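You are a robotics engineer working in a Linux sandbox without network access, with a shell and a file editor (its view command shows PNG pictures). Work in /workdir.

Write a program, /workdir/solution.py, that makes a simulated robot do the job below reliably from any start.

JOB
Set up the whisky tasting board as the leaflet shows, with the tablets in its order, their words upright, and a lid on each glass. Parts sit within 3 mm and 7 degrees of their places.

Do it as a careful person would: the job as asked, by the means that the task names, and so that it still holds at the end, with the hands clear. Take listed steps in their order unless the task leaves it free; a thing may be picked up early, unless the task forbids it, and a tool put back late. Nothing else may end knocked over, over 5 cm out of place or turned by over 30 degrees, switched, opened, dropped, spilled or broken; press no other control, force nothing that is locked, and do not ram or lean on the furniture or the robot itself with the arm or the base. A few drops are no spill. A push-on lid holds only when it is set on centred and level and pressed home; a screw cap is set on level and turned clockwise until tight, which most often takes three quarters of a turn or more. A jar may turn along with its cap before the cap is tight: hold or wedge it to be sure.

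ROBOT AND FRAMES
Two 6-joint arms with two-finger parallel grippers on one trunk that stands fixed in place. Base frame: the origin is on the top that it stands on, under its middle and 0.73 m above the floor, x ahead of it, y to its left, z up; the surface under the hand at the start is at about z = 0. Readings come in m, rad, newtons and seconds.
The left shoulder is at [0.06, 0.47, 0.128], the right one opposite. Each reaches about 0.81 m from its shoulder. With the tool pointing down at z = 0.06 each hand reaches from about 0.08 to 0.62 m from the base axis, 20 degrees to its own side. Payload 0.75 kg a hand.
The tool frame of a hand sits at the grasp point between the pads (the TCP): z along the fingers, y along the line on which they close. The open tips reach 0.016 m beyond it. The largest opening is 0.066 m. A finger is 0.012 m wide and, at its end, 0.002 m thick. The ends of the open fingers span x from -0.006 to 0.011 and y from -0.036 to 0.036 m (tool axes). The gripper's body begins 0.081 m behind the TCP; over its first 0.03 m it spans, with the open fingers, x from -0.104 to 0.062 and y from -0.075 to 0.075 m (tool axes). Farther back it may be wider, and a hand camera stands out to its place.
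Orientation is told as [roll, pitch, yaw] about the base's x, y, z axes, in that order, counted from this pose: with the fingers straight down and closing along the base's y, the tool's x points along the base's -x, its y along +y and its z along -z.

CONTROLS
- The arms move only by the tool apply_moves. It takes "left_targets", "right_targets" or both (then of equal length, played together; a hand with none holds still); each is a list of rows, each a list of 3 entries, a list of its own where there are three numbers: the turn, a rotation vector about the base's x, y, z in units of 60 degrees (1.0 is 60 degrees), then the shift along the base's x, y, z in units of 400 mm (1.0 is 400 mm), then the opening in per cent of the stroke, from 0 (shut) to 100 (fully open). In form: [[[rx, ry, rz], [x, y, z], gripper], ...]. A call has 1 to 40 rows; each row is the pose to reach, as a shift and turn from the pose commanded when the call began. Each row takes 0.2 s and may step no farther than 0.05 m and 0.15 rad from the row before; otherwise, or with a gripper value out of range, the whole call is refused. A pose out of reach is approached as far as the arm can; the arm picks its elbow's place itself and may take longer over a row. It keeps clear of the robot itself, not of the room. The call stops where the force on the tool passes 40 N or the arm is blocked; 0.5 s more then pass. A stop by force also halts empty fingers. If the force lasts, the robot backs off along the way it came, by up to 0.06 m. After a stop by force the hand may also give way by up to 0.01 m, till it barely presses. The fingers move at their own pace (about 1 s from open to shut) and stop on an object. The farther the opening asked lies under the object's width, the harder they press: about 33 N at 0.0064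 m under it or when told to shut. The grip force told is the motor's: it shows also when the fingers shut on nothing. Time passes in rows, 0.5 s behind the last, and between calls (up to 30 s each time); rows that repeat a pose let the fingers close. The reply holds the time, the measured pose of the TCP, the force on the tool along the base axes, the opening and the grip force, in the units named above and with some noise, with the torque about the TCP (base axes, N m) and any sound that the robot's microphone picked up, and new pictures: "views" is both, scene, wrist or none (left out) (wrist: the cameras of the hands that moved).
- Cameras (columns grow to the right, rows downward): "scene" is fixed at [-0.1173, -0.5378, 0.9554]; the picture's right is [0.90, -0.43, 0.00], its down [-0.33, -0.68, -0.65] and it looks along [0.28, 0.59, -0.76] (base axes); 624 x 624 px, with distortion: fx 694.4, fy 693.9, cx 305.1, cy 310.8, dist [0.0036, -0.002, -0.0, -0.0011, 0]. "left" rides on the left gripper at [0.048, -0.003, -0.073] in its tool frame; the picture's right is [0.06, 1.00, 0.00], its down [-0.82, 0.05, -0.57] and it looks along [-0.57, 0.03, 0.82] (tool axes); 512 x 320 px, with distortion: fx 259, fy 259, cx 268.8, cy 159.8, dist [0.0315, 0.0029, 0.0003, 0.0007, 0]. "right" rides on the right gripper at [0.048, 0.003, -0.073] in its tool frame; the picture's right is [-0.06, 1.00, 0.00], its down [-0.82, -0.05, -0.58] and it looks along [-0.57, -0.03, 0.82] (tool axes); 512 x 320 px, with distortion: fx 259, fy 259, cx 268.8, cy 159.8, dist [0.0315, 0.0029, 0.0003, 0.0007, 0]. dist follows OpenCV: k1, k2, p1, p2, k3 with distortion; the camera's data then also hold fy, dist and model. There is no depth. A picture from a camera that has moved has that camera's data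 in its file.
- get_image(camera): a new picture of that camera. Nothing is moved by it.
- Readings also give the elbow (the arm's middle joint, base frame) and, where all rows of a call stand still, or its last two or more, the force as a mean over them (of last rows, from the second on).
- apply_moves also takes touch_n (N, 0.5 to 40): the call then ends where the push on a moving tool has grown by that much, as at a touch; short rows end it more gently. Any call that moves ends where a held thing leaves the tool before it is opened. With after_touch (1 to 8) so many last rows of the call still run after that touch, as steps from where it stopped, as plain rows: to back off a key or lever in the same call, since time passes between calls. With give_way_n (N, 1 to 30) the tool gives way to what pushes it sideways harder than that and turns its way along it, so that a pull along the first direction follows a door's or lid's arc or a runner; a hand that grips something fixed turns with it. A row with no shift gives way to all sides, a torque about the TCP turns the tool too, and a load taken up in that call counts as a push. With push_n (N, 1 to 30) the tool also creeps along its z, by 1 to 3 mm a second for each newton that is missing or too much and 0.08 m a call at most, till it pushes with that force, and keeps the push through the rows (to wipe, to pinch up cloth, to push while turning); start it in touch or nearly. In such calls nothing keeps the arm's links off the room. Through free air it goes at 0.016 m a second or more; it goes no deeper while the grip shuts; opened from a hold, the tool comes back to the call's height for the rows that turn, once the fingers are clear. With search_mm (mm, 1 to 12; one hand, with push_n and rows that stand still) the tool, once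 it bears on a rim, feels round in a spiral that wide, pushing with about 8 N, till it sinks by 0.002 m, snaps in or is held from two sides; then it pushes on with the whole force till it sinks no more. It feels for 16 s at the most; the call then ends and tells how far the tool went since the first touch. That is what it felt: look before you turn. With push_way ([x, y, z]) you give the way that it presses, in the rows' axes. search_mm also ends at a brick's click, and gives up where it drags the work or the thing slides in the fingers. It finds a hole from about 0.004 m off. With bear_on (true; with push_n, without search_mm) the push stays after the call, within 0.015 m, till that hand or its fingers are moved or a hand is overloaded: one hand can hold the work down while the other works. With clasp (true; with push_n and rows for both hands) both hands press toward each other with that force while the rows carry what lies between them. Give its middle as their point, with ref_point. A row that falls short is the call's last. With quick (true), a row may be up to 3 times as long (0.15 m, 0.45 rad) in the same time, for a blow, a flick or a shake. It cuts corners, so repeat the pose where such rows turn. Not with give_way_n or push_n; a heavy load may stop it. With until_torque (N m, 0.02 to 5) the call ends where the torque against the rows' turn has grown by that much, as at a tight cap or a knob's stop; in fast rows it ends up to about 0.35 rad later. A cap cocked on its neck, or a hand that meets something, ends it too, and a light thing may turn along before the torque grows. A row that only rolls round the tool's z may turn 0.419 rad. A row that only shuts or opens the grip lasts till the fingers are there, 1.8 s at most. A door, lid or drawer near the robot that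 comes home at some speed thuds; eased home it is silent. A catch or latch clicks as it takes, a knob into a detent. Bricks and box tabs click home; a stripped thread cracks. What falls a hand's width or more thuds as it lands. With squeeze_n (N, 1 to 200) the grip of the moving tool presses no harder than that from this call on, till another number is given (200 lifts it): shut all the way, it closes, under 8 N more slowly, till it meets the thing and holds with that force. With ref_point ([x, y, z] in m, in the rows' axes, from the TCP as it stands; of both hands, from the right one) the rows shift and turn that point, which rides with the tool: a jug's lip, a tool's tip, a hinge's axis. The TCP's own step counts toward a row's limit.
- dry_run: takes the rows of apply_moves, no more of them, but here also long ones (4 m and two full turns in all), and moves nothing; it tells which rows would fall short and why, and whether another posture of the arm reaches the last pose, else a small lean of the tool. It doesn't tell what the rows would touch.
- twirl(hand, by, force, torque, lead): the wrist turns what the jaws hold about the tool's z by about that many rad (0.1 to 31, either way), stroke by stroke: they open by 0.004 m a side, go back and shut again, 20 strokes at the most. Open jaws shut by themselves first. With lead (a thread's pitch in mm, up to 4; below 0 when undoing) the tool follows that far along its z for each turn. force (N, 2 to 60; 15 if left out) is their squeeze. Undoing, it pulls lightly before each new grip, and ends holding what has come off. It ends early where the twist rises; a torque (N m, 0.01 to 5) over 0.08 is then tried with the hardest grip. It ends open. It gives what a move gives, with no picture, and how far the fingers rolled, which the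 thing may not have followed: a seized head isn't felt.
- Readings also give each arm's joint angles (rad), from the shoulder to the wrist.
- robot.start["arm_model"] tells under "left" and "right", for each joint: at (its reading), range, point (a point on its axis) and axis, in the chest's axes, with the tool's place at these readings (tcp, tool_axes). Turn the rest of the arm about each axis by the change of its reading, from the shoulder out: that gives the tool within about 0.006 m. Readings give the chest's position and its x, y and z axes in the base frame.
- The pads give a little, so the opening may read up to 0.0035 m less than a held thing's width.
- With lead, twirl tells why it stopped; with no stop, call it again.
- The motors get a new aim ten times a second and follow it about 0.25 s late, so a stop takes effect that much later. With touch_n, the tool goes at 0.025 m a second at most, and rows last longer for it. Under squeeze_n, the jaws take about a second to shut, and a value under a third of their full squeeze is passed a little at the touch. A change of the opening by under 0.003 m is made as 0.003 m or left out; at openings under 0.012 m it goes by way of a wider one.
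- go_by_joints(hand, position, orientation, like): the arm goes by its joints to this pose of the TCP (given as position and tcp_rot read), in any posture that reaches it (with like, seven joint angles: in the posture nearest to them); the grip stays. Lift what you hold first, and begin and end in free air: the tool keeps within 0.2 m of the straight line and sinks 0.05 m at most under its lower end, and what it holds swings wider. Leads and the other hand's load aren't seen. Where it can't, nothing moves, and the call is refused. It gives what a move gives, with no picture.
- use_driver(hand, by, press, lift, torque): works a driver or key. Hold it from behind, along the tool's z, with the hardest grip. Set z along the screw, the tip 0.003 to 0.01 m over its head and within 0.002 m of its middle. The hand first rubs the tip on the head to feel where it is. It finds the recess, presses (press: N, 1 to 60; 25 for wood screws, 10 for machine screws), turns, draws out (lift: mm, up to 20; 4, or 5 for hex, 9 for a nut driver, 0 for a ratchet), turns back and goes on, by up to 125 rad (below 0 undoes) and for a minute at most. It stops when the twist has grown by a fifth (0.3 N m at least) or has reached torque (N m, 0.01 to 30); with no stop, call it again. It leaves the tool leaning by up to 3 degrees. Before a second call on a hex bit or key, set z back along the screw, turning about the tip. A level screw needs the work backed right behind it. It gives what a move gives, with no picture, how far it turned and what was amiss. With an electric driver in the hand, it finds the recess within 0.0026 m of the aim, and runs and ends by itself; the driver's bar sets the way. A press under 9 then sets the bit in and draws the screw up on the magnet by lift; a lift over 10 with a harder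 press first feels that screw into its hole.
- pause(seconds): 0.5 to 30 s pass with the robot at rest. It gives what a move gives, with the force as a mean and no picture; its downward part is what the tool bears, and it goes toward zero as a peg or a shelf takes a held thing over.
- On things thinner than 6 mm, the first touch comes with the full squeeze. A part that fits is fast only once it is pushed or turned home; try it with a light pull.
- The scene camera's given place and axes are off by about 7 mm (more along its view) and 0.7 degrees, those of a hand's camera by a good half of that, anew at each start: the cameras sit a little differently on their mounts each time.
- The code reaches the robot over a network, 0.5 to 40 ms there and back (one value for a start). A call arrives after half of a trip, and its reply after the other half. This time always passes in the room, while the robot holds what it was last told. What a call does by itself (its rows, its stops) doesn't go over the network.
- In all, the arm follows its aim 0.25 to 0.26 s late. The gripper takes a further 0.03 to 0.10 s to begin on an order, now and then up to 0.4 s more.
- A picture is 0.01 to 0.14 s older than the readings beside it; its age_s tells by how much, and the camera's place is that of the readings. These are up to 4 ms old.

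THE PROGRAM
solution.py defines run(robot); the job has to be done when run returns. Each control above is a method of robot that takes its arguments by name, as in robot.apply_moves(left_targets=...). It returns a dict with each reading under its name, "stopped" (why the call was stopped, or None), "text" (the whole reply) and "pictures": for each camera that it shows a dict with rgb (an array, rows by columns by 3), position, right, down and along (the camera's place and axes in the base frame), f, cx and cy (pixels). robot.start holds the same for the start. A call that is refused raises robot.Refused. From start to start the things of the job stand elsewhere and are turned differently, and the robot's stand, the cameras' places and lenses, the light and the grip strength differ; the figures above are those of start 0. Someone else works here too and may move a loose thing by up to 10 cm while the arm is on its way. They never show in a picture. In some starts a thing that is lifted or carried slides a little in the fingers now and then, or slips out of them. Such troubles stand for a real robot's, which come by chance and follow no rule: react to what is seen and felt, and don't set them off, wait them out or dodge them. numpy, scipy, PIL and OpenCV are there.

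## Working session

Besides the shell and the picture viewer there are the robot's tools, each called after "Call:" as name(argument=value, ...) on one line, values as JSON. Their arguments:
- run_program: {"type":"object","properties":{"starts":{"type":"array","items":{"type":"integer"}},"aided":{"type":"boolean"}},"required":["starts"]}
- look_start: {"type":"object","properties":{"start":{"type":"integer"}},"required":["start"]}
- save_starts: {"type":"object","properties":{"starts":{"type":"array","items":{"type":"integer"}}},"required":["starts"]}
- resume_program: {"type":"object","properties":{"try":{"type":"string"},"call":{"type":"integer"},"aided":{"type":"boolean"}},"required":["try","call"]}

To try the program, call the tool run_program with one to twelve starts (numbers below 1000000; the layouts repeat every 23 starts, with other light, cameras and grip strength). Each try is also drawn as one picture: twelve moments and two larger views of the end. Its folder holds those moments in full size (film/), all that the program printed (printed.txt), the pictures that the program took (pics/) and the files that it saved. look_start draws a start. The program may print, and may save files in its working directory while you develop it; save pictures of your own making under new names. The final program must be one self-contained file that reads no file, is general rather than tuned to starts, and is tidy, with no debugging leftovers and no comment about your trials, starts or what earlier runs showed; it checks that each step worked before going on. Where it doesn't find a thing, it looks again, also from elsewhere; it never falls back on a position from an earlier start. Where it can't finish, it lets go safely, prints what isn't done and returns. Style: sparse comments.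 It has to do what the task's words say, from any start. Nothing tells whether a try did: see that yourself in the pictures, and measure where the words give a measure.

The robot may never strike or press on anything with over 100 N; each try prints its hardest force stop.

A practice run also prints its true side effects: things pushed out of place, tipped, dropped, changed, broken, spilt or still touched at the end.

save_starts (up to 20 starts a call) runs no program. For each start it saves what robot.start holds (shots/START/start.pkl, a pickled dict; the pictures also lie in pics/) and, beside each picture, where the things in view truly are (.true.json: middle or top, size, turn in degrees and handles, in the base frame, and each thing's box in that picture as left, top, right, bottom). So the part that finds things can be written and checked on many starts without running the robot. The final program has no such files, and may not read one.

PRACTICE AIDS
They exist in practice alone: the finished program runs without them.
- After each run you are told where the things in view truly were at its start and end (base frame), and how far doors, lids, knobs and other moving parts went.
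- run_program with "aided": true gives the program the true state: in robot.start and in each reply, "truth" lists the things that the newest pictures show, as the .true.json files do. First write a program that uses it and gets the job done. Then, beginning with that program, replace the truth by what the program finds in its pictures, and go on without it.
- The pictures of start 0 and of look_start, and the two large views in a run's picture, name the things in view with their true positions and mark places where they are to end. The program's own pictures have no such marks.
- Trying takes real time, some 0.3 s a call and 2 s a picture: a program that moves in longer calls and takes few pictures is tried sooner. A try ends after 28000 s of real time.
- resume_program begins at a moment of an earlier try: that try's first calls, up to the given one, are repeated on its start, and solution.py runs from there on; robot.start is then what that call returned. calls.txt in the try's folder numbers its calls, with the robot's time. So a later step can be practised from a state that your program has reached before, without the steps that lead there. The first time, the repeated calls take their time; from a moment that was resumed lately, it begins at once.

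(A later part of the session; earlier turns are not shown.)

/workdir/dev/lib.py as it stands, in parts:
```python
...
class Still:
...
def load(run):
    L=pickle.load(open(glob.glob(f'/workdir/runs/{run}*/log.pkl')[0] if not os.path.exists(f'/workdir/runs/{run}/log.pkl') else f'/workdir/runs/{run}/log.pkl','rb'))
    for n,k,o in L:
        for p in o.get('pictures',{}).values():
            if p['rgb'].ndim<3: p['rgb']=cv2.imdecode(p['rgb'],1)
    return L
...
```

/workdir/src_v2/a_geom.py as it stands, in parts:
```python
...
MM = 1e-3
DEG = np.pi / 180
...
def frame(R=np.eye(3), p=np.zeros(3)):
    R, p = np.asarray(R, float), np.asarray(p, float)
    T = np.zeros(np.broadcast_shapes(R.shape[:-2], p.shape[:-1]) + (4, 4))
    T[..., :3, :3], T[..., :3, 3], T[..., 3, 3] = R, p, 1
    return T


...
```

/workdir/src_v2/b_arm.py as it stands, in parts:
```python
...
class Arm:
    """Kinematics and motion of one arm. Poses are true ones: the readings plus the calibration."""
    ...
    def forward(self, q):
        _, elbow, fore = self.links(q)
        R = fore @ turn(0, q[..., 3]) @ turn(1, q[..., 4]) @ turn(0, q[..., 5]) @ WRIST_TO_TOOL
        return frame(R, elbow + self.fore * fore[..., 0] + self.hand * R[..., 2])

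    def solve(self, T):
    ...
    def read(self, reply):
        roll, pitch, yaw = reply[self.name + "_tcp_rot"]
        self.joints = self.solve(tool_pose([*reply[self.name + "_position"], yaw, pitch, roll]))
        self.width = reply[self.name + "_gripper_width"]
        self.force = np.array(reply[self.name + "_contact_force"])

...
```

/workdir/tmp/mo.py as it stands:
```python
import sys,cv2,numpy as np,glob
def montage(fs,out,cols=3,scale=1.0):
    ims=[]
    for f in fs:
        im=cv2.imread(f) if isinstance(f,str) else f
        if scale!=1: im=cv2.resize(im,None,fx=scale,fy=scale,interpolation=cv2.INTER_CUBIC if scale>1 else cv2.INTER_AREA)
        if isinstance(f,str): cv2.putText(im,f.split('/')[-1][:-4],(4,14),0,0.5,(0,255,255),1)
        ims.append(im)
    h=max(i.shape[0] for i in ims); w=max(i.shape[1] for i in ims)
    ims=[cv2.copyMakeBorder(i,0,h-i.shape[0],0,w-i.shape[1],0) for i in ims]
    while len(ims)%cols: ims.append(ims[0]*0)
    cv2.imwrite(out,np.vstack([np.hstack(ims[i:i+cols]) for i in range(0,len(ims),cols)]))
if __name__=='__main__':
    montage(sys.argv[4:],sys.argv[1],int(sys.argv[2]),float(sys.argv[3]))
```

```bash
cd /workdir && awk '$1>=365 && $1<=400' runs/015_start62/notes.txt | cut -c1-200; awk '$1>=470' runs/015_start62/notes.txt | cut -c1-200 | head -40; python3 - <<'E'
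exec(open('dev/lib.py').read())
L=load('015_start62')
for i in list(range(366,374))+list(range(484,492)):
    o=L[i][2];print(i,np.array(o['left_position']),np.array(o['left_tcp_rot'])/DEG,np.array(o['left_joint angles'])/DEG,o['left_contact_force'],o['stopped'],o.get('sound'))
print(L[372][2].keys())
E
python3 dev/show.py 015_start62 367 386 472 -s 1
```

```text
365 refit lid [1.0, 1.0] 70 [-0.1  0.2 -0.1 -1.1 -0.3 -0.6] 
365 board [0.85, 0.84] 20 [-0.   0.  -0.  -0.8 -0.1 -0. ] 
365 PLACED lid [-0.6  0.5  0.1 -0.8 -0.3 -1.1]
365 MOVE lid left 5.02 pitch 20.00 19.91 from [112.1  348.    -1.03] to [426.77 341.51 132.5 ] True
367 refit lid [0.99, 0.99] 68 [-0.  -0.1  0.   0.2  0.3 -3.4] 
369   step 4.00 [-0.8 -0.7  0.3  3.2 -2.  11.8] [1.3 1.3 2.8] 0.00
370   step 4.00 [-1.1 -0.8  0.1  2.9 -2.1 10.3] [ 1.1 -0.1  3.2] 2.50
371   step 4.00 [-1.1 -0.6  0.1  2.9 -2.1 10.2] [ 0.9 -0.3  3.1] 6.40
372   step 4.00 [-1.1 -0.6  0.1  2.9 -2.1 10.2] [-0.6 -0.7  4.2] 10.40
372 TROUBLE the fingers don't get round the lid
387 refit lid [0.93, 0.93] 477 [ 0.   0.1  0.  -0.1 -0.5  2.6] 
387 refit jug [0.9, 0.9] 175 [-0.3  0.  -0.2 -0.4  0.1 -2. ] 
387 STATE yellow tablet[370 355   9] blue tablet[332 200   9] red tablet[351 278   9] glass[408 264  14] glass[389 186  14] lid[389 186 132] lid[408 264 132] lid[112 348  -2] jug[170 -60   0] glass[42
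387 MOVE lid left 5.18 pitch 20.00 19.95 from [112.15 347.76  -1.85] to [426.77 341.51 132.5 ] True
389 refit lid [1.0, 1.0] 74 [-0.  -0.   0.  -0.2  0.4 -3. ] 
391   step 4.00 [-0.9 -0.5  0.2  5.8 -3.7 21.2] [ 0.9 -0.4  3.4] 0.00
392   step 4.00 [-0.8 -0.6  0.3  5.4 -2.8 17.2] [ 0.3 -0.6  3.3] 0.00
393   step 4.00 [-0.8 -0.6  0.4  4.2 -2.4 14.1] [-0.3  0.7  2.9] 0.00
394   step 4.00 [-0.8 -0.6  0.4  3.4 -1.8 11.7] [1.  1.  2.6] 0.00
395   step 4.00 [-0.8 -0.6  0.4  3.3 -1.7 11.6] [-0.1  0.3  4.4] 3.90
396   step 4.00 [-0.8 -0.6  0.4  3.3 -1.7 11.6] [1.1 0.5 3.5] 7.90
397   step 4.00 [-0.8 -0.6  0.4  3.3 -1.7 11.6] [0.6 0.3 3.8] 11.90
397 TROUBLE the fingers don't get round the lid
470 refit lid [0.94, 0.95] 478 [ 0.   0.  -0.   0.  -0.6  4.3] 
470 refit jug [0.88, 0.87] 212 [-0.2 -0.1  0.1  0.8  0.7 -0.1] 
470 STATE yellow tablet[370 355   9] blue tablet[332 200   9] red tablet[351 278   9] glass[408 264  14] glass[389 186  14] lid[389 186 132] lid[408 264 132] lid[112 348  -1] jug[171 -61  -1] glass[42
470 MOVE lid left 5.04 pitch 20.00 20.10 from [111.96 347.6   -1.  ] to [426.77 341.51 132.5 ] True
472 refit lid [1.0, 1.0] 71 [-0.1 -0.1  0.   0.4  0.1 -2.3] 
474   step 4.00 [ -0.2   0.4   0.4   7.9 -13.7  45. ] [1.  0.1 2.1] 0.00
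475   step 4.00 [ -0.2   0.4   0.3   5.  -12.6  41.4] [1.2 0.7 2.7] 0.00
476   step 4.00 [ -0.4   0.1   0.2   3.  -11.8  37.5] [ 1.1 -0.5  2.1] 0.00
477   step 4.00 [ -0.6   0.1   0.2   2.6 -11.4  34.5] [0.3 0.5 3.1] 0.00
478   step 4.00 [ -0.9  -0.    0.2   2.6 -10.3  30. ] [ 0.6 -0.3  2.7] 0.00
479   step 4.00 [-1.  -0.   0.2  1.8 -8.4 27. ] [ 0.  -0.4  3.6] 0.00
480   step 4.00 [-1.  -0.   0.2  1.4 -7.3 23.8] [ 0.1 -1.3  3.4] 0.00
481   step 4.00 [-1.1 -0.1  0.2  1.8 -6.2 21. ] [-0.5 -0.3  3.2] 0.00
482   step 4.00 [-1.2 -0.1  0.3  0.6 -3.2 16.4] [ 1.3 -1.6  2. ] 0.00
483   step 4.00 [-1.8 -0.2  0.2  0.9 -2.1 13.1] [-0.4 -0.8  2.1] 0.00
484   step 4.00 [-2.5 -0.3  0.2  0.4 -2.1  9.8] [ 1.  -1.4  2.3] 0.00
485   step 4.00 [-3.  -0.6  0.2  0.5 -1.   6.5] [ 1.  -0.6  3. ] 0.00
486   step 4.00 [-3.  -0.6  0.2 -0.2 -0.6  3.3] [0.4 0.3 3.4] 0.00
487   step 2.80 [-3.1 -0.6  0.2 -0.3 -0.2  2. ] [-1.2 -0.6 18.9] 0.00
488   step 1.40 [-3.  -0.7  0.2 -0.3 -0.3  1.9] [-2.3  0.  27.4] 1.40
489   step 1.40 [-3.2 -0.7  0.3 -0.3 -0.3  1.9] [-2.1 -2.9 38.6] 2.70
490 STOPPED left stopped in row 1 (left hand): the force on the tool passed its limit at 47 N (the readings are from after the stop); the commanded pose is now the measured one
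490 TROUBLE the left hand was stopped
505 refit lid [0.94, 0.94] 473 [-0.   0.  -0.  -0.5 -0.   1.5] 
505 STATE yellow tablet[370 355   9] blue tablet[332 200   9] red tablet[351 278   9] glass[408 264  14] glass[389 186  14] lid[389 186 132] lid[408 264 132] lid[112 348  -2] jug[171 -61  -1] glass[42
366 [0.13 0.33 0.07] [ -2.12  17.93 -31.63] [ 51.68 -18.11   0.   143.3    8.48  71.28  16.5 ] [2.3, -2.5, 1.1] None None
367 [0.13 0.33 0.07] [ -2.12  17.93 -31.63] [ 51.68 -18.11   0.   143.3    8.48  71.22  16.5 ] [3.1, -2.4, 1.0] None None
368 [0.12 0.34 0.04] [ -1.78  17.99 -30.71] [ 53.   -14.78   0.   148.4    9.51  62.8   17.02] [-0.1, -0.2, 3.4] None None
369 [0.12 0.34 0.03] [ -2.01  17.88 -31.  ] [ 53.11 -14.21   0.   148.91   9.68  61.71  16.5 ] [1.3, 1.3, 2.8] None None
370 [0.12 0.34 0.03] [ -2.18  17.7  -31.23] [ 53.11 -14.09   0.   149.08   9.8   61.08  16.21] [1.1, -0.1, 3.2] None None
371 [0.12 0.34 0.03] [ -2.23  17.82 -31.23] [ 53.11 -14.09   0.   149.08   9.8   61.08  16.21] [0.9, -0.3, 3.1] None None
372 [0.12 0.34 0.03] [ -2.23  17.82 -31.23] [ 53.11 -14.09   0.   149.08   9.8   61.08  16.21] [-0.6, -0.7, 4.2] None None
373 [0.14 0.33 0.09] [ -2.69  16.56 -31.23] [ 50.48 -20.4    0.   139.97   8.31  75.4   16.5 ] [-0.1, -1.0, -3.6] None None
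484 [0.11 0.33 0.03] [ -1.43  15.81 -76.03] [ 68.98 -13.81   0.   148.22  -0.52  61.48  -6.47] [1.0, -1.4, 2.3] None None
485 [0.11 0.34 0.03] [ -1.32  15.3  -75.97] [ 68.98 -13.81   0.   148.91  -0.57  60.28  -6.42] [1.0, -0.6, 3.0] None None
486 [0.11 0.34 0.03] [ -1.32  15.3  -75.92] [ 69.1  -13.29   0.   149.31  -0.57  59.42  -6.3 ] [0.4, 0.3, 3.4] None None
487 [0.11 0.34 0.02] [ -1.32  15.18 -75.92] [ 69.1  -13.18   0.   149.48  -0.57  58.9   -6.3 ] [-1.2, -0.6, 18.9] None None
488 [0.11 0.34 0.02] [ -1.2   15.18 -75.92] [ 69.1  -13.18   0.   149.6   -0.57  58.9   -6.19] [-2.3, 0.0, 27.4] None None
489 [0.11 0.34 0.02] [ -1.2   15.07 -75.8 ] [ 69.1  -13.18   0.   149.6   -0.57  58.79  -6.19] [-2.1, -2.9, 38.6] None None
490 [0.11 0.34 0.02] [ -1.09  15.07 -75.69] [ 69.21 -13.18   0.   149.6   -0.69  58.9   -5.9 ] [1.0, 0.9, 10.5] stopped in row 1 (left hand): the force on the tool passed its limit at 47 N (the readings are from after the stop); the commanded pose is now the measured one None
491 [0.12 0.32 0.07] [ -0.97  13.92 -75.69] [ 69.39 -19.08   0.   142.49  -0.52  70.59  -6.02] [1.1, -0.7, -4.3] None None
dict_keys(['stopped', 'time_s', 'left_position', 'left_tcp_rot', 'left_contact_force', 'left_moment', 'left_gripper_width', 'left_grip_force', 'left_joint angles', 'left_elbow', 'left hand out of reach, approached as far as the arm can', 'right_position', 'right_tcp_rot', 'right_contact_force', 'right_moment', 'right_gripper_width', 'right_grip_force', 'right_joint angles', 'right_elbow', "left joints allow a turn about the tool's z of", 'chest position', 'chest axes', 'pictures'])
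```

View /workdir/runs/015_start62/film.png

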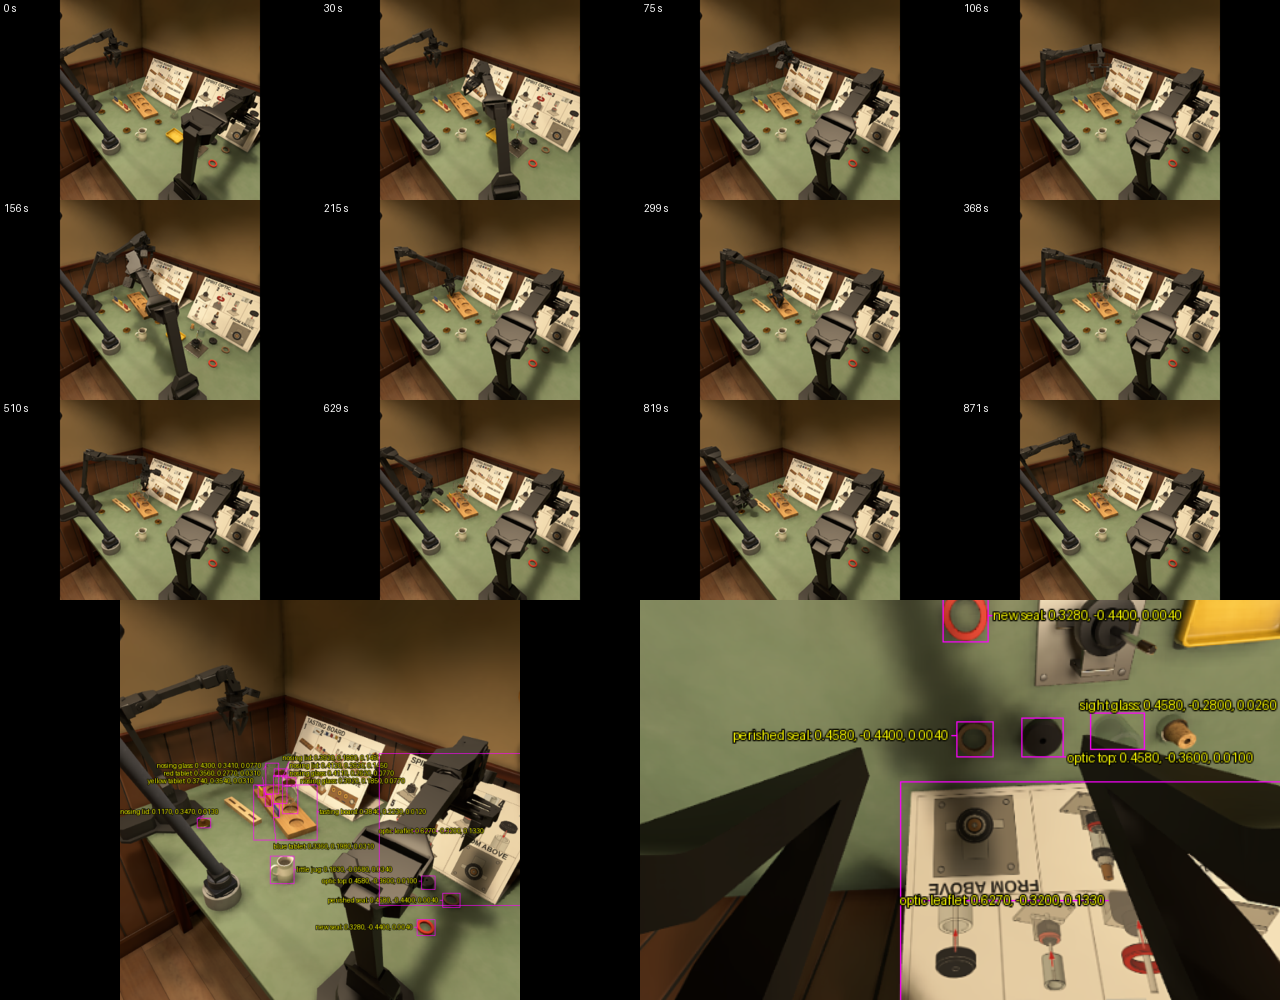

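```bash
cd /workdir && python3 - <<'E'
exec(open('dev/lib.py').read())
base={'stopped','time_s','pictures','chest position','chest axes'}
import collections
for run in sorted(glob.glob('runs/01[45]_*')):
    L=pickle.load(open(run+'/log.pkl','rb'))
    for i,(n,k,o) in enumerate(L[1:],1):
        for a in o:
            if a not in base and not a.startswith(('left_','right_')) and 'joints allow' not in a:
                h='left' if 'left_targets' in k else 'right'
                print(run[5:],i,a[:28],str(o[a])[:150],np.array(o[h+'_position']),(np.array(o[h+'_joint angles'])/DEG).round())
E
```

```text
014_start50 194 stopped in row 7 (left hand) the held thing left the tool; the commanded pose is now the measured one [0.28 0.44 0.12] [  7. -23.   0. 135.  -1.  66. -24.]
014_start51 235 stopped in row 6 (left hand) the held thing left the tool; the commanded pose is now the measured one [0.16 0.29 0.13] [ 55. -15.   0. 126.   8.  84.  27.]
015_start59 66 right hand out of reach, app row 1 (row 1: the arm is stretched; short by 0.006 m and 0.0 rad) [ 0.3  -0.02  0.31] [  70.   40.    0.   13.  -23.  119. -124.]
015_start59 68 right hand out of reach, app row 1 (row 1: the arm is stretched; short by 0.027 m and 0.07 rad) [ 0.3  -0.02  0.31] [  70.   41.    0.   12.  -23.  119. -124.]
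015_start59 80 right hand out of reach, app row 1 (row 1: the arm is stretched; short by 0.015 m and 0.122 rad) [ 0.3  -0.02  0.3 ] [  70.   42.    0.   12.  -23.  119. -124.]
015_start59 106 right hand out of reach, app row 8 (row 8: joint 5 at its end (1 is at the shoulder); short by 0.007 m and 0.035 rad) [ 0.22 -0.05  0.38] [  85.   33.    0.   17.  -47.  124. -107.]
015_start59 118 right hand out of reach, app row 1 (row 1: joint 5 at its end (1 is at the shoulder); short by 0.034 m and 0.122 rad) [ 0.22 -0.05  0.38] [  85.   34.    0.   16.  -47.  124. -107.]
015_start59 119 right hand out of reach, app row 27 (row 27: joint 5 at its end (1 is at the shoulder); short by 0.008 m and 0.122 rad) [ 0.36 -0.29  0.34] [ 32.  10.   0.  55.  -4. 125.  17.]
015_start59 144 right hand out of reach, app row 1 (row 1: joint 5 at its end (1 is at the shoulder); short by 0.031 m and 0.087 rad) [ 0.36 -0.29  0.34] [ 32.  11.   0.  55.  -4. 125.  18.]
015_start59 156 right hand out of reach, app row 1 (row 1: joint 5 at its end (1 is at the shoulder); short by 0.031 m and 0.087 rad) [ 0.36 -0.29  0.34] [ 32.  11.   0.  55.  -4. 126.  18.]
015_start59 196 right hand out of reach, app row 1 (row 1: joint 5 at its end (1 is at the shoulder); short by 0.031 m and 0.087 rad) [ 0.36 -0.29  0.34] [ 32.  11.   0.  55.  -4. 126.  18.]
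015_start59 223 right hand out of reach, app row 1 (row 1: joint 5 at its end (1 is at the shoulder); short by 0.044 m and 0.122 rad) [ 0.36 -0.29  0.34] [ 33.  11.   0.  54.  -4. 126.  18.]
015_start59 225 right hand out of reach, app row 1 (row 1: joint 5 at its end (1 is at the shoulder); short by 0.027 m and 0.105 rad) [ 0.36 -0.29  0.34] [ 32.  11.   0.  54.  -4. 126.  18.]
015_start59 230 right hand out of reach, app row 7 (row 7: joint 5 at its end (1 is at the shoulder); short by 0.009 m and 0.017 rad) [ 0.36 -0.21  0.42] [ 41.  19.   0.  23.   1. 125.   9.]
015_start59 232 right hand out of reach, app row 1 (row 1: joint 5 at its end (1 is at the shoulder); short by 0.006 m and 0.052 rad) [ 0.37 -0.21  0.42] [ 41.  19.   0.  22.   0. 125.  13.]
015_start59 233 right hand out of reach, app row 1 (row 1: joint 5 at its end (1 is at the shoulder); short by 0.009 m and 0.105 rad) [ 0.36 -0.21  0.43] [ 41.  19.   0.  21.  -0. 125.  14.]
015_start59 235 right hand out of reach, app row 1 (row 1: joint 5 at its end (1 is at the shoulder); short by 0.014 m and 0.035 rad) [ 0.37 -0.22  0.44] [ 41.  19.   0.  20.  -4. 125.  10.]
015_start59 238 right hand out of reach, app row 30 (row 30: joint 5 at its end (1 is at the shoulder); short by 0.006 m and 0.035 rad) [ 0.44 -0.18  0.33] [ 53.  39.   0.  19. -48. 122.  19.]
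015_start59 240 right hand out of reach, app row 38 (row 38: the arm is stretched; short by 0.01 m and 0.122 rad) [ 0.54 -0.28  0.26] [ 34.  46.   0.  16. -35. 118.  19.]
015_start59 241 right hand out of reach, app row 1 (row 1: the arm is stretched; short by 0.034 m and 0.07 rad) [ 0.54 -0.28  0.26] [ 34.  46.   0.  16. -36. 118.  19.]
015_start59 243 the right forearm leant on s  [ 0.6  -0.45  0.34] [ -10.   11.    0.   70.   38.   60. -161.]
015_start59 243 stops so far 1 [ 0.6  -0.45  0.34] [ -10.   11.    0.   70.   38.   60. -161.]
015_start59 243 stopped in row 25 (right han the arm was blocked; the commanded pose is now the measured one [ 0.6  -0.45  0.34] [ -10.   11.    0.   70.   38.   60. -161.]
015_start59 244 stops so far 1 [ 0.44 -0.18  0.33] [  39.   22.    0.   41.   -4.  103. -146.]
015_start59 245 stops so far 1 [ 0.44 -0.18  0.33] [  39.   22.    0.   41.   -4.  103. -145.]
015_start59 246 stops so far 1 [ 0.36 -0.1   0.32] [  59.   15.    0.   56.  -20.   92. -123.]
015_start59 247 stops so far 1 [ 0.36 -0.1   0.32] [  59.   15.    0.   56.  -20.   92. -123.]
015_start59 248 stops so far 1 [ 0.38 -0.11  0.16] [ 48.  25.   0.  68.   2.  88. -11.]
015_start59 249 stops so far 1 [ 0.38 -0.11  0.16] [ 48.  25.   0.  68.   2.  87. -11.]
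015_start59 250 stops so far 1 [ 0.38 -0.11  0.11] [ 48.  26.   0.  75.   2.  79. -11.]
015_start59 251 stops so far 1 [ 0.38 -0.11  0.11] [ 48.  26.   0.  76.   2.  77. -11.]
015_start59 252 stops so far 1 [ 0.38 -0.11  0.1 ] [ 47.  27.   0.  76.   2.  77. -11.]
015_start59 253 stops so far 1 [ 0.38 -0.11  0.1 ] [ 47.  27.   0.  77.   2.  76. -11.]
015_start59 254 stops so far 1 [ 0.38 -0.11  0.1 ] [ 47.  27.   0.  78.   2.  75. -11.]
015_start59 255 stops so far 1 [ 0.38 -0.11  0.09] [ 47.  27.   0.  78.   2.  74. -11.]
015_start59 256 stops so far 1 [ 0.38 -0.11  0.09] [ 47.  27.   0.  79.   2.  73. -11.]
015_start59 257 stops so far 1 [ 0.38 -0.11  0.08] [ 47.  27.   0.  79.   2.  73. -11.]
015_start59 258 stops so far 1 [ 0.38 -0.11  0.08] [ 47.  27.   0.  79.   2.  73. -11.]
015_start59 259 stops so far 1 [ 0.38 -0.11  0.08] [ 47.  27.   0.  79.   2.  73. -11.]
015_start59 260 stops so far 1 [ 0.38 -0.11  0.08] [ 47.  28.   0.  79.   2.  73. -11.]
015_start59 261 stops so far 1 [ 0.38 -0.11  0.08] [ 47.  28.   0.  79.   2.  73. -11.]
015_start59 262 stops so far 1 [ 0.38 -0.11  0.08] [ 47.  28.   0.  79.   2.  73. -11.]
015_start59 263 stops so far 1 [ 0.38 -0.11  0.12] [ 47.  27.   0.  72.   2.  82. -10.]
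015_start59 264 stops so far 1 [ 0.38 -0.11  0.12] [ 47.  27.   0.  72.   2.  82. -10.]
015_start59 265 stops so far 1 [0.15 0.02 0.12] [78. 31.  0. 65.  2. 85. 16.]
015_start59 266 stops so far 1 [0.15 0.02 0.12] [78. 31.  0. 65.  2. 85. 16.]
015_start59 267 stops so far 1 [0.15 0.02 0.11] [79. 31.  0. 66.  2. 83. 16.]
015_start59 268 stops so far 1 [0.16 0.02 0.11] [78. 31.  0. 68.  2. 82. 16.]
015_start59 269 stops so far 1 [0.16 0.02 0.1 ] [78. 31.  0. 68.  2. 81. 16.]
015_start59 270 stops so far 1 [0.16 0.02 0.1 ] [78. 31.  0. 68.  2. 81. 16.]
015_start59 271 stops so far 1 [0.16 0.02 0.1 ] [78. 31.  0. 69.  2. 81. 16.]
015_start59 272 stops so far 1 [0.16 0.02 0.1 ] [78. 31.  0. 69.  2. 80. 16.]
015_start59 273 stops so far 1 [0.16 0.02 0.1 ] [78. 31.  0. 69.  2. 80. 16.]
015_start59 274 stops so far 1 [0.16 0.02 0.1 ] [78. 31.  0. 70.  2. 79. 16.]
015_start59 275 stops so far 1 [0.16 0.02 0.09] [78. 31.  0. 71.  2. 78. 16.]
015_start59 276 stops so far 1 [0.15 0.02 0.09] [78. 31.  0. 71.  2. 78. 16.]
015_start59 277 stops so far 1 [0.16 0.02 0.09] [78. 31.  0. 71.  2. 78. 16.]
015_start59 278 stops so far 1 [0.16 0.02 0.09] [78. 32.  0. 71.  2. 78. 16.]
015_start59 279 stops so far 1 [0.16 0.02 0.09] [78. 32.  0. 71.  2. 78. 16.]
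015_start59 280 stops so far 1 [0.16 0.02 0.09] [78. 32.  0. 71.  2. 78. 16.]
015_start59 281 stops so far 1 [0.16 0.02 0.09] [78. 32.  0. 71.  2. 78. 16.]
015_start59 282 stops so far 1 [0.16 0.02 0.08] [78. 32.  0. 72.  2. 77. 16.]
015_start59 283 stops so far 1 [0.16 0.02 0.08] [78. 32.  0. 72.  2. 77. 16.]
015_start59 284 stops so far 1 [0.16 0.02 0.08] [78. 32.  0. 72.  2. 77. 16.]
015_start59 285 stops so far 1 [0.16 0.02 0.08] [78. 32.  0. 72.  2. 77. 16.]
015_start59 286 stops so far 1 [0.16 0.02 0.08] [78. 32.  0. 72.  2. 77. 16.]
015_start59 287 stops so far 1 [0.16 0.02 0.08] [78. 32.  0. 72.  2. 77. 16.]
015_start59 288 stops so far 1 [0.15 0.02 0.17] [79. 31.  0. 56.  2. 94. 16.]
015_start59 289 stops so far 1 [0.15 0.02 0.17] [79. 31.  0. 56.  2. 94. 16.]
015_start59 290 stops so far 1 [ 0.33 -0.42  0.3 ] [  8. -14.   0.  91.   3. 104.   9.]
015_start59 291 stops so far 1 [0.17 0.02 0.15] [77. 23.  0. 74. -1. 84.  5.]
015_start59 292 stops so far 1 [0.17 0.01 0.15] [77. 23.  0. 74. -1. 84.  5.]
015_start59 293 stops so far 1 [0.17 0.01 0.09] [77. 25.  0. 81. -1. 75.  6.]
015_start59 294 stops so far 1 [0.17 0.01 0.09] [77. 25.  0. 81. -1. 74.  6.]
015_start59 295 stops so far 1 [0.17 0.02 0.09] [77. 25.  0. 82. -1. 73.  6.]
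015_start59 296 stops so far 1 [0.17 0.01 0.08] [77. 26.  0. 82. -1. 73.  6.]
015_start59 297 stops so far 1 [0.17 0.01 0.08] [77. 26.  0. 82. -1. 72.  6.]
015_start59 298 stops so far 1 [0.17 0.02 0.08] [77. 26.  0. 82. -1. 72.  6.]
015_start59 299 stops so far 1 [0.17 0.02 0.08] [77. 26.  0. 82. -1. 72.  6.]
015_start59 300 stops so far 1 [0.17 0.02 0.08] [77. 26.  0. 82. -1. 73.  6.]
015_start59 301 stops so far 1 [0.17 0.02 0.1 ] [77. 25.  0. 80. -1. 77.  6.]
015_start59 302 stops so far 1 [0.17 0.02 0.1 ] [77. 25.  0. 80. -1. 77.  6.]
015_start59 303 stops so far 1 [0.39 0.25 0.13] [ 34.  10.   0.  96.  -0.  74. -39.]
015_start59 304 stops so far 1 [0.39 0.25 0.13] [ 34.  10.   0.  96.  -0.  74. -39.]
015_start59 305 stops so far 1 [0.39 0.25 0.12] [ 34.  11.   0.  97.  -0.  72. -39.]
015_start59 306 stops so far 1 [0.39 0.25 0.12] [ 34.  11.   0.  97.  -0.  72. -40.]
015_start59 307 stops so far 1 [0.39 0.25 0.11] [ 34.  11.   0.  98.  -0.  72. -40.]
015_start59 308 stops so far 1 [0.39 0.25 0.11] [ 34.  11.   0.  98.  -0.  71. -40.]
015_start59 309 stops so far 1 [0.39 0.25 0.11] [ 34.  11.   0.  98.  -0.  71. -40.]
015_start59 310 stops so far 1 [0.39 0.25 0.11] [ 34.  12.   0.  98.  -0.  71. -40.]
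015_start59 311 stops so far 1 [0.39 0.25 0.11] [ 34.  12.   0.  98.  -0.  70. -40.]
015_start59 312 stops so far 1 [0.39 0.25 0.11] [ 34.  12.   0.  98.  -0.  70. -40.]
015_start59 313 stops so far 1 [0.39 0.25 0.11] [ 34.  12.   0.  98.  -0.  70. -40.]
015_start59 314 stops so far 1 [0.39 0.25 0.11] [ 34.  12.   0.  98.  -0.  70. -40.]
015_start59 315 stops so far 1 [0.39 0.25 0.11] [ 34.  12.   0.  98.  -0.  70. -40.]
015_start59 316 stops so far 1 [0.39 0.25 0.11] [ 34.  12.   0.  99.  -0.  70. -40.]
015_start59 317 stops so far 1 [0.39 0.25 0.11] [ 34.  12.   0.  99.  -0.  70. -40.]
015_start59 318 stops so far 1 [0.39 0.25 0.1 ] [ 34.  12.   0.  99.  -0.  70. -40.]
015_start59 319 stops so far 1 [0.39 0.25 0.1 ] [ 34.  12.   0.  99.  -0.  69. -40.]
015_start59 320 stops so far 1 [0.39 0.25 0.1 ] [ 34.  12.   0.  99.  -0.  69. -40.]
015_start59 321 stops so far 1 [0.39 0.25 0.1 ] [ 34.  12.   0. 100.  -0.  69. -40.]
015_start59 322 stops so far 1 [0.39 0.25 0.1 ] [ 34.  12.   0. 100.  -0.  68. -40.]
015_start59 323 stops so far 1 [0.39 0.25 0.09] [ 34.  12.   0. 100.  -0.  68. -40.]
015_start59 324 stops so far 1 [0.39 0.25 0.09] [ 34.  12.   0. 100.  -0.  67. -39.]
015_start59 325 stops so far 1 [0.39 0.25 0.09] [ 34.  12.   0. 100.  -0.  68. -40.]
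015_start59 326 stops so far 1 [0.39 0.25 0.09] [ 34.  12.   0. 100.  -0.  68. -40.]
015_start59 327 stops so far 1 [0.39 0.25 0.09] [ 34.  12.   0. 100.  -0.  68. -40.]
015_start59 328 stops so far 1 [0.39 0.25 0.16] [ 34.   9.   0.  92.  -0.  79. -39.]
015_start59 329 stops so far 1 [0.39 0.25 0.16] [ 34.   9.   0.  92.  -0.  80. -39.]
015_start59 330 stops so far 1 [0.39 0.25 0.21] [ 34.   8.   0.  84.  -0.  88. -40.]
015_start59 331 stops so far 1 [0.42 0.24 0.31] [ 42.  18.   0.  53. -23. 110. -96.]
015_start59 332 stops so far 1 [0.42 0.24 0.31] [ 42.  18.   0.  53. -23. 110. -96.]
015_start59 333 stops so far 1 [0.41 0.33 0.3 ] [  22.    6.    0.   68.   -2.  107. -121.]
015_start59 334 stops so far 1 [0.41 0.33 0.3 ] [  22.    6.    0.   68.   -2.  106. -121.]
015_start59 335 stops so far 1 [0.34 0.36 0.3 ] [ 32.  -8.   0.  86. -17. 108. -75.]
015_start59 336 stops so far 1 [0.34 0.36 0.3 ] [ 32.  -8.   0.  86. -17. 108. -75.]
015_start59 337 stops so far 1 [0.3  0.24 0.32] [ 46.  -4.   0.  78.  -4. 105.  53.]
015_start59 338 stops so far 1 [0.3  0.24 0.32] [ 46.  -4.   0.  78.  -4. 105.  53.]
015_start59 339 stops so far 1 [0.35 0.23 0.31] [ 29.   4.   0.  71.  20. 105.  98.]
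015_start59 340 stops so far 1 [0.35 0.23 0.31] [ 29.   4.   0.  71.  20. 105.  98.]
015_start59 341 stops so far 1 [0.42 0.13 0.28] [ 41.  28.   0.  40.   5. 106. 141.]
015_start59 342 stops so far 1 [0.42 0.13 0.28] [ 41.  28.   0.  40.   5. 106. 141.]
015_start59 343 stops so far 1 [0.47 0.21 0.26] [ 26.  21.   0.  57.  14.  95. 125.]
015_start59 344 stops so far 1 [0.47 0.21 0.26] [ 26.  21.   0.  57.  14.  95. 125.]
015_start59 345 stops so far 1 [0.36 0.16 0.3 ] [ 41.  11.   0.  63.  12.  98. 128.]
015_start59 346 stops so far 1 [0.36 0.16 0.3 ] [ 41.  11.   0.  63.  12.  98. 128.]
015_start59 347 stops so far 1 [0.32 0.22 0.28] [ 31. -10.   0.  96.  23.  81. 119.]
015_start59 348 stops so far 1 [0.32 0.22 0.28] [ 31. -10.   0.  96.  23.  81. 119.]
015_start59 349 stops so far 1 [0.33 0.24 0.3 ] [ 35.   6.   0.  68.  11. 114.  58.]
015_start59 350 stops so far 1 [0.33 0.24 0.3 ] [ 35.   6.   0.  68.  11. 114.  58.]
015_start59 351 stops so far 1 [0.45 0.33 0.31] [ 29.  17.   0.  53. -22. 114. -88.]
015_start59 352 stops so far 1 [0.45 0.33 0.31] [ 29.  17.   0.  53. -22. 114. -88.]
015_start59 353 stops so far 1 [0.48 0.27 0.32] [  29.   22.    0.   41.   -9.  109. -142.]
015_start59 354 stops so far 1 [0.48 0.27 0.32] [  29.   22.    0.   41.   -9.  109. -142.]
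015_start59 355 stops so far 1 [0.38 0.29 0.3 ] [  43.   -8.    0.   90.  -26.   86. -118.]
015_start59 356 stops so far 1 [0.38 0.29 0.3 ] [  43.   -8.    0.   90.  -26.   86. -118.]
015_start59 357 stops so far 1 [0.42 0.16 0.32] [  48.   14.    0.   56.  -16.   92. -144.]
015_start59 358 stops so far 1 [0.42 0.16 0.32] [  48.   14.    0.   56.  -16.   92. -144.]
015_start59 359 stops so far 1 [0.44 0.3  0.31] [  25.   15.    0.   55.   -2.  110. -145.]
015_start59 360 stops so far 1 [0.44 0.3  0.31] [  25.   15.    0.   55.   -2.  110. -145.]
015_start59 361 stops so far 1 [0.49 0.34 0.31] [  25.   22.    0.   47.  -22.  110. -103.]
015_start59 362 stops so far 1 [0.49 0.34 0.31] [  25.   22.    0.   47.  -22.  110. -103.]
015_start59 363 stops so far 1 [0.32 0.32 0.33] [ 45.  -9.   0.  84. -25. 107. -91.]
015_start59 364 stops so far 1 [0.32 0.32 0.33] [ 45.  -9.   0.  84. -25. 107. -91.]
015_start59 365 stops so far 1 [0.3  0.21 0.33] [ 48.   2.   0.  69.  -2. 110.  84.]
015_start59 366 stops so far 1 [0.3  0.21 0.33] [ 48.   2.   0.  69.  -2. 110.  84.]
015_start59 367 stops so far 1 [0.37 0.15 0.32] [ 44.  20.   0.  44.   6. 111. 138.]
015_start59 368 stops so far 1 [0.37 0.15 0.32] [ 44.  20.   0.  44.   6. 111. 138.]
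015_start59 369 stops so far 1 [0.42 0.25 0.28] [ 27.   4.   0.  76.  10.  87. 143.]
015_start59 370 stops so far 1 [0.42 0.25 0.28] [ 27.   4.   0.  77.  10.  87. 142.]
015_start59 371 stops so far 1 [0.51 0.26 0.32] [ 17.  23.   0.  43.  22. 100. 128.]
015_start59 372 stops so far 1 [0.51 0.26 0.32] [ 17.  24.   0.  43.  22. 100. 128.]
015_start59 373 stops so far 1 [0.47 0.25 0.28] [ 17.  23.   0.  52.  29. 104. 100.]
015_start59 374 stops so far 1 [0.47 0.25 0.28] [ 17.  23.   0.  52.  29. 104. 100.]
015_start59 375 stops so far 1 [0.36 0.17 0.31] [ 39.  14.   0.  56.  12. 107. 114.]
015_start59 376 stops so far 1 [0.36 0.17 0.31] [ 39.  14.   0.  56.  12. 107. 114.]
015_start59 377 stops so far 1 [0.29 0.23 0.33] [ 48.  -2.   0.  73.  -2. 109.  46.]
015_start59 378 stops so far 1 [0.29 0.23 0.33] [ 48.  -2.   0.  73.  -2. 109.  45.]
015_start59 379 stops so far 1 [0.39 0.36 0.3 ] [ 24.   3.   0.  72. -12. 111. -66.]
015_start59 380 stops so far 1 [0.39 0.36 0.3 ] [ 24.   3.   0.  72. -12. 111. -66.]
015_start59 381 stops so far 1 [0.4  0.31 0.29] [  34.   -7.    0.   90.  -20.   82. -130.]
015_start59 382 stops so far 1 [0.4  0.31 0.29] [  34.   -7.    0.   90.  -20.   82. -130.]
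015_start59 383 stops so far 1 [0.52 0.3  0.31] [  24.   28.    0.   34.  -10.  108. -146.]
015_start59 384 stops so far 1 [0.52 0.3  0.31] [  24.   28.    0.   34.  -10.  108. -146.]
015_start59 385 stops so far 1 [0.47 0.19 0.26] [  36.   26.    0.   47.   -5.  101. -148.]
015_start59 386 stops so far 1 [0.47 0.19 0.26] [  36.   26.    0.   47.   -5.  101. -148.]
015_start59 387 stops so far 1 [0.51 0.25 0.28] [  31.   22.    0.   52.  -12.   94. -142.]
015_start59 388 stops so far 1 [0.51 0.25 0.28] [  31.   22.    0.   52.  -12.   94. -142.]
015_start59 389 stops so far 1 [0.41 0.21 0.31] [  46.    8.    0.   67.  -22.   92. -127.]
015_start59 390 stops so far 1 [0.41 0.21 0.31] [  46.    8.    0.   67.  -22.   92. -127.]
015_start59 391 stops so far 1 [0.36 0.31 0.32] [ 33.   2.   0.  70. -11. 113. -73.]
015_start59 392 stops so far 1 [0.36 0.31 0.32] [ 33.   2.   0.  70. -10. 113. -73.]
015_start59 393 stops so far 1 [0.29 0.21 0.28] [ 47.   4.   0.  76.   4. 108.  36.]
015_start59 394 stops so far 1 [0.29 0.21 0.28] [ 47.   4.   0.  76.   4. 108.  36.]
015_start59 395 stops so far 1 [0.3  0.27 0.32] [ 34.  -5.   0.  79.   9. 108.  92.]
015_start59 396 stops so far 1 [0.3  0.27 0.32] [ 34.  -5.   0.  79.   9. 108.  92.]
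015_start59 397 stops so far 1 [0.44 0.3  0.3 ] [ 15.  18.   0.  54.  21. 114.  80.]
015_start59 398 stops so far 1 [0.44 0.3  0.3 ] [ 15.  18.   0.  54.  21. 114.  80.]
015_start59 399 stops so far 1 [0.43 0.17 0.28] [ 34.  22.   0.  50.  11. 103. 124.]
015_start59 400 stops so far 1 [0.43 0.17 0.28] [ 34.  22.   0.  50.  11. 103. 124.]
015_start59 401 stops so far 1 [0.33 0.43 0.29] [  8. -16.   0.  94.  -1. 101.   8.]
015_start62 371 left hand out of reach, appr row 1 (row 1: the arm would meet the robot's body; short by 0.004 m and 0.0 rad) [0.12 0.34 0.03] [ 53. -14.   0. 149.  10.  61.  16.]
015_start62 372 left hand out of reach, appr row 1 (row 1: the arm would meet the robot's body; short by 0.004 m and 0.0 rad) [0.12 0.34 0.03] [ 53. -14.   0. 149.  10.  61.  16.]
015_start62 395 left hand out of reach, appr row 1 (row 1: the arm would meet the robot's body; short by 0.004 m and 0.0 rad) [0.12 0.34 0.03] [ 53. -14.   0. 149.  10.  62.  16.]
015_start62 396 left hand out of reach, appr row 1 (row 1: the arm would meet the robot's body; short by 0.003 m and 0.0 rad) [0.12 0.34 0.03] [ 53. -14.   0. 149.  10.  62.  16.]
015_start62 397 left hand out of reach, appr row 1 (row 1: the arm would meet the robot's body; short by 0.004 m and 0.0 rad) [0.12 0.34 0.03] [ 53. -14.   0. 149.  10.  62.  16.]
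015_start62 421 left hand out of reach, appr row 1 (row 1: the arm would meet the robot's body; short by 0.004 m and 0.0 rad) [0.12 0.34 0.03] [ 53. -14.   0. 149.  10.  61.  17.]
015_start62 422 left hand out of reach, appr row 1 (row 1: the arm would meet the robot's body; short by 0.004 m and 0.0 rad) [0.12 0.34 0.03] [ 53. -14.   0. 149.  10.  61.  17.]
015_start62 423 left hand out of reach, appr row 1 (row 1: the arm would meet the robot's body; short by 0.004 m and 0.0 rad) [0.12 0.34 0.03] [ 53. -14.   0. 149.  10.  61.  17.]
015_start62 490 stops so far 1, the hardest at 47 N [0.11 0.34 0.02] [ 69. -13.   0. 150.  -1.  59.  -6.]
015_start62 490 stopped in row 1 (left hand) the force on the tool passed its limit at 47 N (the readings are from after the stop); the commanded pose is now the measured one [0.11 0.34 0.02] [ 69. -13.   0. 150.  -1.  59.  -6.]
015_start62 491 stops so far 1, the hardest at 47 N [0.12 0.32 0.07] [ 69. -19.   0. 142.  -1.  71.  -6.]
015_start62 492 stops so far 1, the hardest at 47 N [0.2  0.41 0.28] [ -6. -34.   0. 114.  23. 111.  62.]
015_start62 493 stops so far 1, the hardest at 47 N [0.2  0.41 0.28] [ -6. -34.   0. 114.  23. 111.  61.]
015_start62 494 stops so far 1, the hardest at 47 N [0.25 0.34 0.33] [ 18. -32.   0. 102.  18.  97. 125.]
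015_start62 495 stops so far 1, the hardest at 47 N [0.25 0.34 0.33] [ 19. -31.   0. 102.  18.  97. 125.]
015_start62 496 stops so far 1, the hardest at 47 N [0.07 0.2  0.32] [ 88. -16.   0.  89.   0. 105. 110.]
015_start62 497 stops so far 1, the hardest at 47 N [0.07 0.2  0.32] [ 88. -16.   0.  89.   0. 105. 110.]
015_start62 498 stops so far 1, the hardest at 47 N [-0.08  0.34  0.29] [142. -24.   0. 104.  -6. 110. 149.]
015_start62 499 stops so far 1, the hardest at 47 N [-0.08  0.34  0.28] [142. -24.   0. 104.  -6. 110. 149.]
015_start62 500 stops so far 1, the hardest at 47 N [0.17 0.49 0.33] [   2.  -43.    0.  106.   -7.  114. -104.]
015_start62 501 stops so far 1, the hardest at 47 N [0.17 0.49 0.33] [   2.  -43.    0.  105.   -7.  115. -104.]
015_start62 502 stops so far 1, the hardest at 47 N [0.24 0.38 0.33] [  29.  -28.    0.   98.   -3.  107. -128.]
015_start62 503 stops so far 1, the hardest at 47 N [0.24 0.38 0.33] [  29.  -28.    0.   98.   -3.  107. -129.]
015_start62 504 stops so far 1, the hardest at 47 N [0.22 0.2  0.32] [  67.  -15.    0.   90.  -13.   94. -128.]
015_start62 505 stops so far 1, the hardest at 47 N [0.22 0.2  0.32] [  67.  -15.    0.   90.  -13.   94. -128.]
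015_start62 506 stops so far 1, the hardest at 47 N [0.34 0.42 0.29] [  9. -15.   0.  94.   1.  99.   7.]
```

```bash
cd /workdir && cat > tmp/a1.py <<'E'
exec(open('dev/lib.py').read())
L=load('015_start59');R=Still(L[0][2]);a=Arm(R,'right');cmd=a.command.copy()
for i,(n,k,o) in enumerate(L[1:246],1):
    if 'right_targets' in k:
        rows=k['right_targets'];P=[frame(Rotation.from_rotvec(np.array(r[0])*60*DEG).as_matrix()@cmd[:3,:3],cmd[:3,3]+np.array(r[1])*.4) for r in rows];cmd=P[-1];a.read(o)
        Q=a.solve(np.array(P))/DEG
        if (i>=56 or i<4) and len(rows)>1: print(i,len(rows),'cmd q',Q[-1].round(),'meas',(a.joints/DEG).round(),'q2min %.0f q4max %.0f'%(Q[:,2].min(),Q[:,4].max()),'err mm',((cmd-a.forward(a.joints))[:3,3]/MM).round(),'OOR' if any('out of reach' in x and 'right' in x for x in o) else '')
        if o['stopped']: cmd=a.forward(a.joints)
print(np.array(L[0][2]['arm_model']['right']['range'])/DEG)
print([k for k in L[243][2] if 'leant' in k])
E
python3 tmp/a1.py; awk '$1>=60 && $1<=68' runs/015_start59/notes.txt | cut -c1-150 | head -5;  awk '$1>=221 && $1<=247' runs/015_start59/notes.txt | cut -c1-150 | head -30
```

```text
1 25 cmd q [ 57.  26.  51.  21.  84. 129.] meas [ 57.  29.  48.  20.  86. 130.] q2min 20 q4max 115 err mm [-5. -2. 12.] 
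3 14 cmd q [ 56.   4.  67.  18. 106. 100.] meas [ 56.   4.  66.  17. 106. 101.] q2min 40 q4max 106 err mm [-0.  1. -7.] 
56 12 cmd q [ 64.   4.  81.  12.  67. -25.] meas [ 63.   6.  78.  13.  70. -26.] q2min 58 q4max 104 err mm [-3. -3.  5.] 
58 8 cmd q [71. 20. 49.  1. 93. -3.] meas [70. 20. 47.  3. 95. -3.] q2min 49 q4max 93 err mm [-1.  3. -7.] 
60 11 cmd q [ 84.  -1.  86. -29.  71.  55.] meas [ 84.  -0.  85. -28.  71.  54.] q2min 51 q4max 92 err mm [-0. -3.  2.] 
62 17 cmd q [ 78.  39.  40. -25.  80.  50.] meas [ 78.  38.  41. -24.  79.  49.] q2min 40 q4max 81 err mm [-1.  2. -4.] 
64 32 cmd q [  70.   30.   36.  -21.  105. -117.] meas [  70.   36.   23.  -22.  113. -120.] q2min 36 q4max 108 err mm [ 0. -0. -6.] 
66 9 cmd q [  64.   18.   66.  -20.   78. -129.] meas [  70.   40.   14.  -23.  119. -124.] q2min 30 q4max 108 err mm [ 46. -19. -56.] OOR
68 35 cmd q [  7. -17.  95.   4.  99.   8.] meas [  70.   40.   14.  -22.  118. -123.] q2min 40 q4max 116 err mm [  34. -400.  -15.] OOR
80 40 cmd q [ 34.  10.  67.  -5. 112. -44.] meas [  70.   41.   14.  -23.  119. -124.] q2min 43 q4max 116 err mm [  77. -251.  -19.] OOR
81 15 cmd q [  7. -17.  95.   4.  99.   8.] meas [ 68.  10.  64. -24. 119. -42.] q2min 71 q4max 110 err mm [  75. -253.  -21.] 
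106 37 cmd q [  7. -17.  95.   4.  99.   8.] meas [  85.   33.   17.  -47.  124. -107.] q2min 69 q4max 114 err mm [ 114. -374.  -86.] OOR
118 40 cmd q [ 82.   4.  65. -33. 120. -75.] meas [  85.   33.   17.  -47.  124. -107.] q2min 27 q4max 120 err mm [ -20. -118.  -17.] OOR
119 31 cmd q [  7. -17.  95.   4.  99.   8.] meas [ 32.  10.  55.  -4. 125.  18.] q2min 66 q4max 120 err mm [ -30. -129.  -47.] OOR
144 16 cmd q [  7. -17.  95.   4.  99.   8.] meas [ 32.  10.  55.  -4. 125.  18.] q2min 61 q4max 121 err mm [ -30. -130.  -47.] OOR
156 16 cmd q [  7. -17.  95.   4.  99.   8.] meas [ 32.  11.  55.  -4. 125.  18.] q2min 61 q4max 121 err mm [ -30. -130.  -46.] OOR
196 16 cmd q [  7. -17.  95.   4.  99.   8.] meas [ 32.  11.  55.  -4. 126.  18.] q2min 61 q4max 121 err mm [ -31. -130.  -46.] OOR
223 25 cmd q [ 47.  24.  70.   4.  84. -13.] meas [ 33.  11.  55.  -4. 125.  18.] q2min 46 q4max 121 err mm [  20.  182. -182.] OOR
225 40 cmd q [42. 15. 76.  1. 93.  3.] meas [ 32.  11.  55.  -4. 126.  18.] q2min 58 q4max 121 err mm [  10.  108. -140.] OOR
226 26 cmd q [ 47.  26.  77.   4.  74. -13.] meas [ 40.  12.  71.  -0. 101.   8.] q2min 76 q4max 92 err mm [  10.  108. -144.] 
227 3 cmd q [ 55.  25.  78.   3.  59. -21.] meas [49. 11. 75. -1. 86.  3.] q2min 78 q4max 69 err mm [   7.  107. -128.] 
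228 2 cmd q [ 54.  25.  79.   5.  51. -28.] meas [48. 10. 76. -0. 77. -4.] q2min 79 q4max 55 err mm [   9.  105. -127.] 
230 18 cmd q [ 40.  20.  46.  -2. 113. -80.] meas [ 40.  19.  23.   0. 125.   9.] q2min 45 q4max 113 err mm [  39.   15. -109.] OOR
232 40 cmd q [ 37.  14.  71.  40. 104.  76.] meas [ 40.  19.  22.   0. 125.  13.] q2min 30 q4max 121 err mm [ -68.   78. -141.] OOR
233 16 cmd q [ 35.  27.  42.  26. 113.  87.] meas [ 41.  19.  22.  -0. 125.  14.] q2min 40 q4max 115 err mm [  22.   70. -132.] OOR
235 40 cmd q [ 35.   5.  60.  51. 114.  99.] meas [ 41.  18.  20.  -4. 125.  10.] q2min 29 q4max 120 err mm [-113.   54.  -24.] OOR
236 5 cmd q [ 38.   5.  71.  33.  99. 100.] meas [ 47.  12.  52. -21. 105.  22.] q2min 62 q4max 110 err mm [-104.   58.  -29.] 
238 37 cmd q [ 53.  22.  43.  15. 104. 135.] meas [ 53.  39.  20. -48. 121.  20.] q2min 43 q4max 114 err mm [-133.  119.   -7.] OOR
240 40 cmd q [ 34.  10.  70.  23.  81. 142.] meas [ 33.  46.  16. -35. 119.  19.] q2min 11 q4max 130 err mm [-130.  131.   30.] OOR
241 8 cmd q [ 39.  28.  51.  15.  83. 145.] meas [ 33.  45.  17. -36. 118.  19.] q2min 45 q4max 94 err mm [-86. 192. -31.] OOR
243 40 cmd q [  28.   20.   53.    8.   99. -108.] meas [ -10.   11.   70.   38.   60. -161.] q2min 17 q4max 115 err mm [-139.  228.  -58.] 
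244 16 cmd q [  39.   20.   43.   -5.  102. -145.] meas [  39.   22.   41.   -4.  103. -145.] q2min 38 q4max 105 err mm [-1. -5.  4.] 
[[-175.  175.]
 [-104.   70.]
 [   0.    0.]
 [   2.  178.]
 [-175.  175.]
 [-105.  126.]
 [-175.  175.]]
['the right forearm leant on something, up to 20 N']
67 fingers left 1.00 93
67 fingers right 1.00 96
67 misfits 24 [1.75 2.53 6.1 ]
67 order ('yellow', 'red', 'blue') 0.94 [ 0.33 -0.65  0.74 -0.1   0.04  0.3 ]
67 tablet? yellow [216. 268.] 0.72916716 0.95
221 refit glass [0.86, 0.86] 86 [-0.1 -0.1 -0.  -0.5  0.  -1.7] 
221 board [1.0, 1.0] 56 [-0.  -0.  -0.   0.4 -0.6 -0. ] 
221 PLACED glass [ 0.2  0.1 -0.2 -0.3 -0.6 -1.1]
221 MOVE glass right 1.97 pitch 0.00 -0.01 from [ 382.06 -119.11    0.93] to [216.  13.   0.] False
224 refit glass [0.63, 0.63] 30 [-0.  -0.   0.   0.1  0.1 -0. ] 
227   step 4.00 [  3.6  -8.4 -12.5 -28.1 -25.  152.8] [5.6 4.3 2.3] 0.00
228   step 4.00 [  9.9 -13.   -6.5  -9.7  -9.  157.1] [5.  5.5 2.3] 8.30
229   step 4.00 [ 12.5 -14.7  -3.7  -2.7  -4.3 157.9] [3.8 3.9 2.3] 13.10
229 TROUBLE the fingers don't get round the glass
243 STOPPED right stopped in row 25 (right hand): the arm was blocked; the commanded pose is now the measured one
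247 refit glass [0.94, 0.94] 156 [-0.  -0.1  0.  -0.9 -0.7 -1.9] 
247 refit lid [0.9, 0.93] 136 [ 0.  -0.   0.  -1.3 -0.7 -0.8] 
247 refit lid [1.0, 1.0] 137 [-0.  -0.  -0.  -1.  -0.8 -1.3] 
247 STATE yellow tablet[331 321   9] red tablet[334 241   9] blue tablet[338 161   9] glass[ 381 -120   -1] glass[396 164  14] lid[177 -71  -1] lid[ 8
247 MOVE glass right 2.04 pitch -0.00 -0.01 from [ 381.19 -119.77   -0.96] to [162.  13.   0.] False
```

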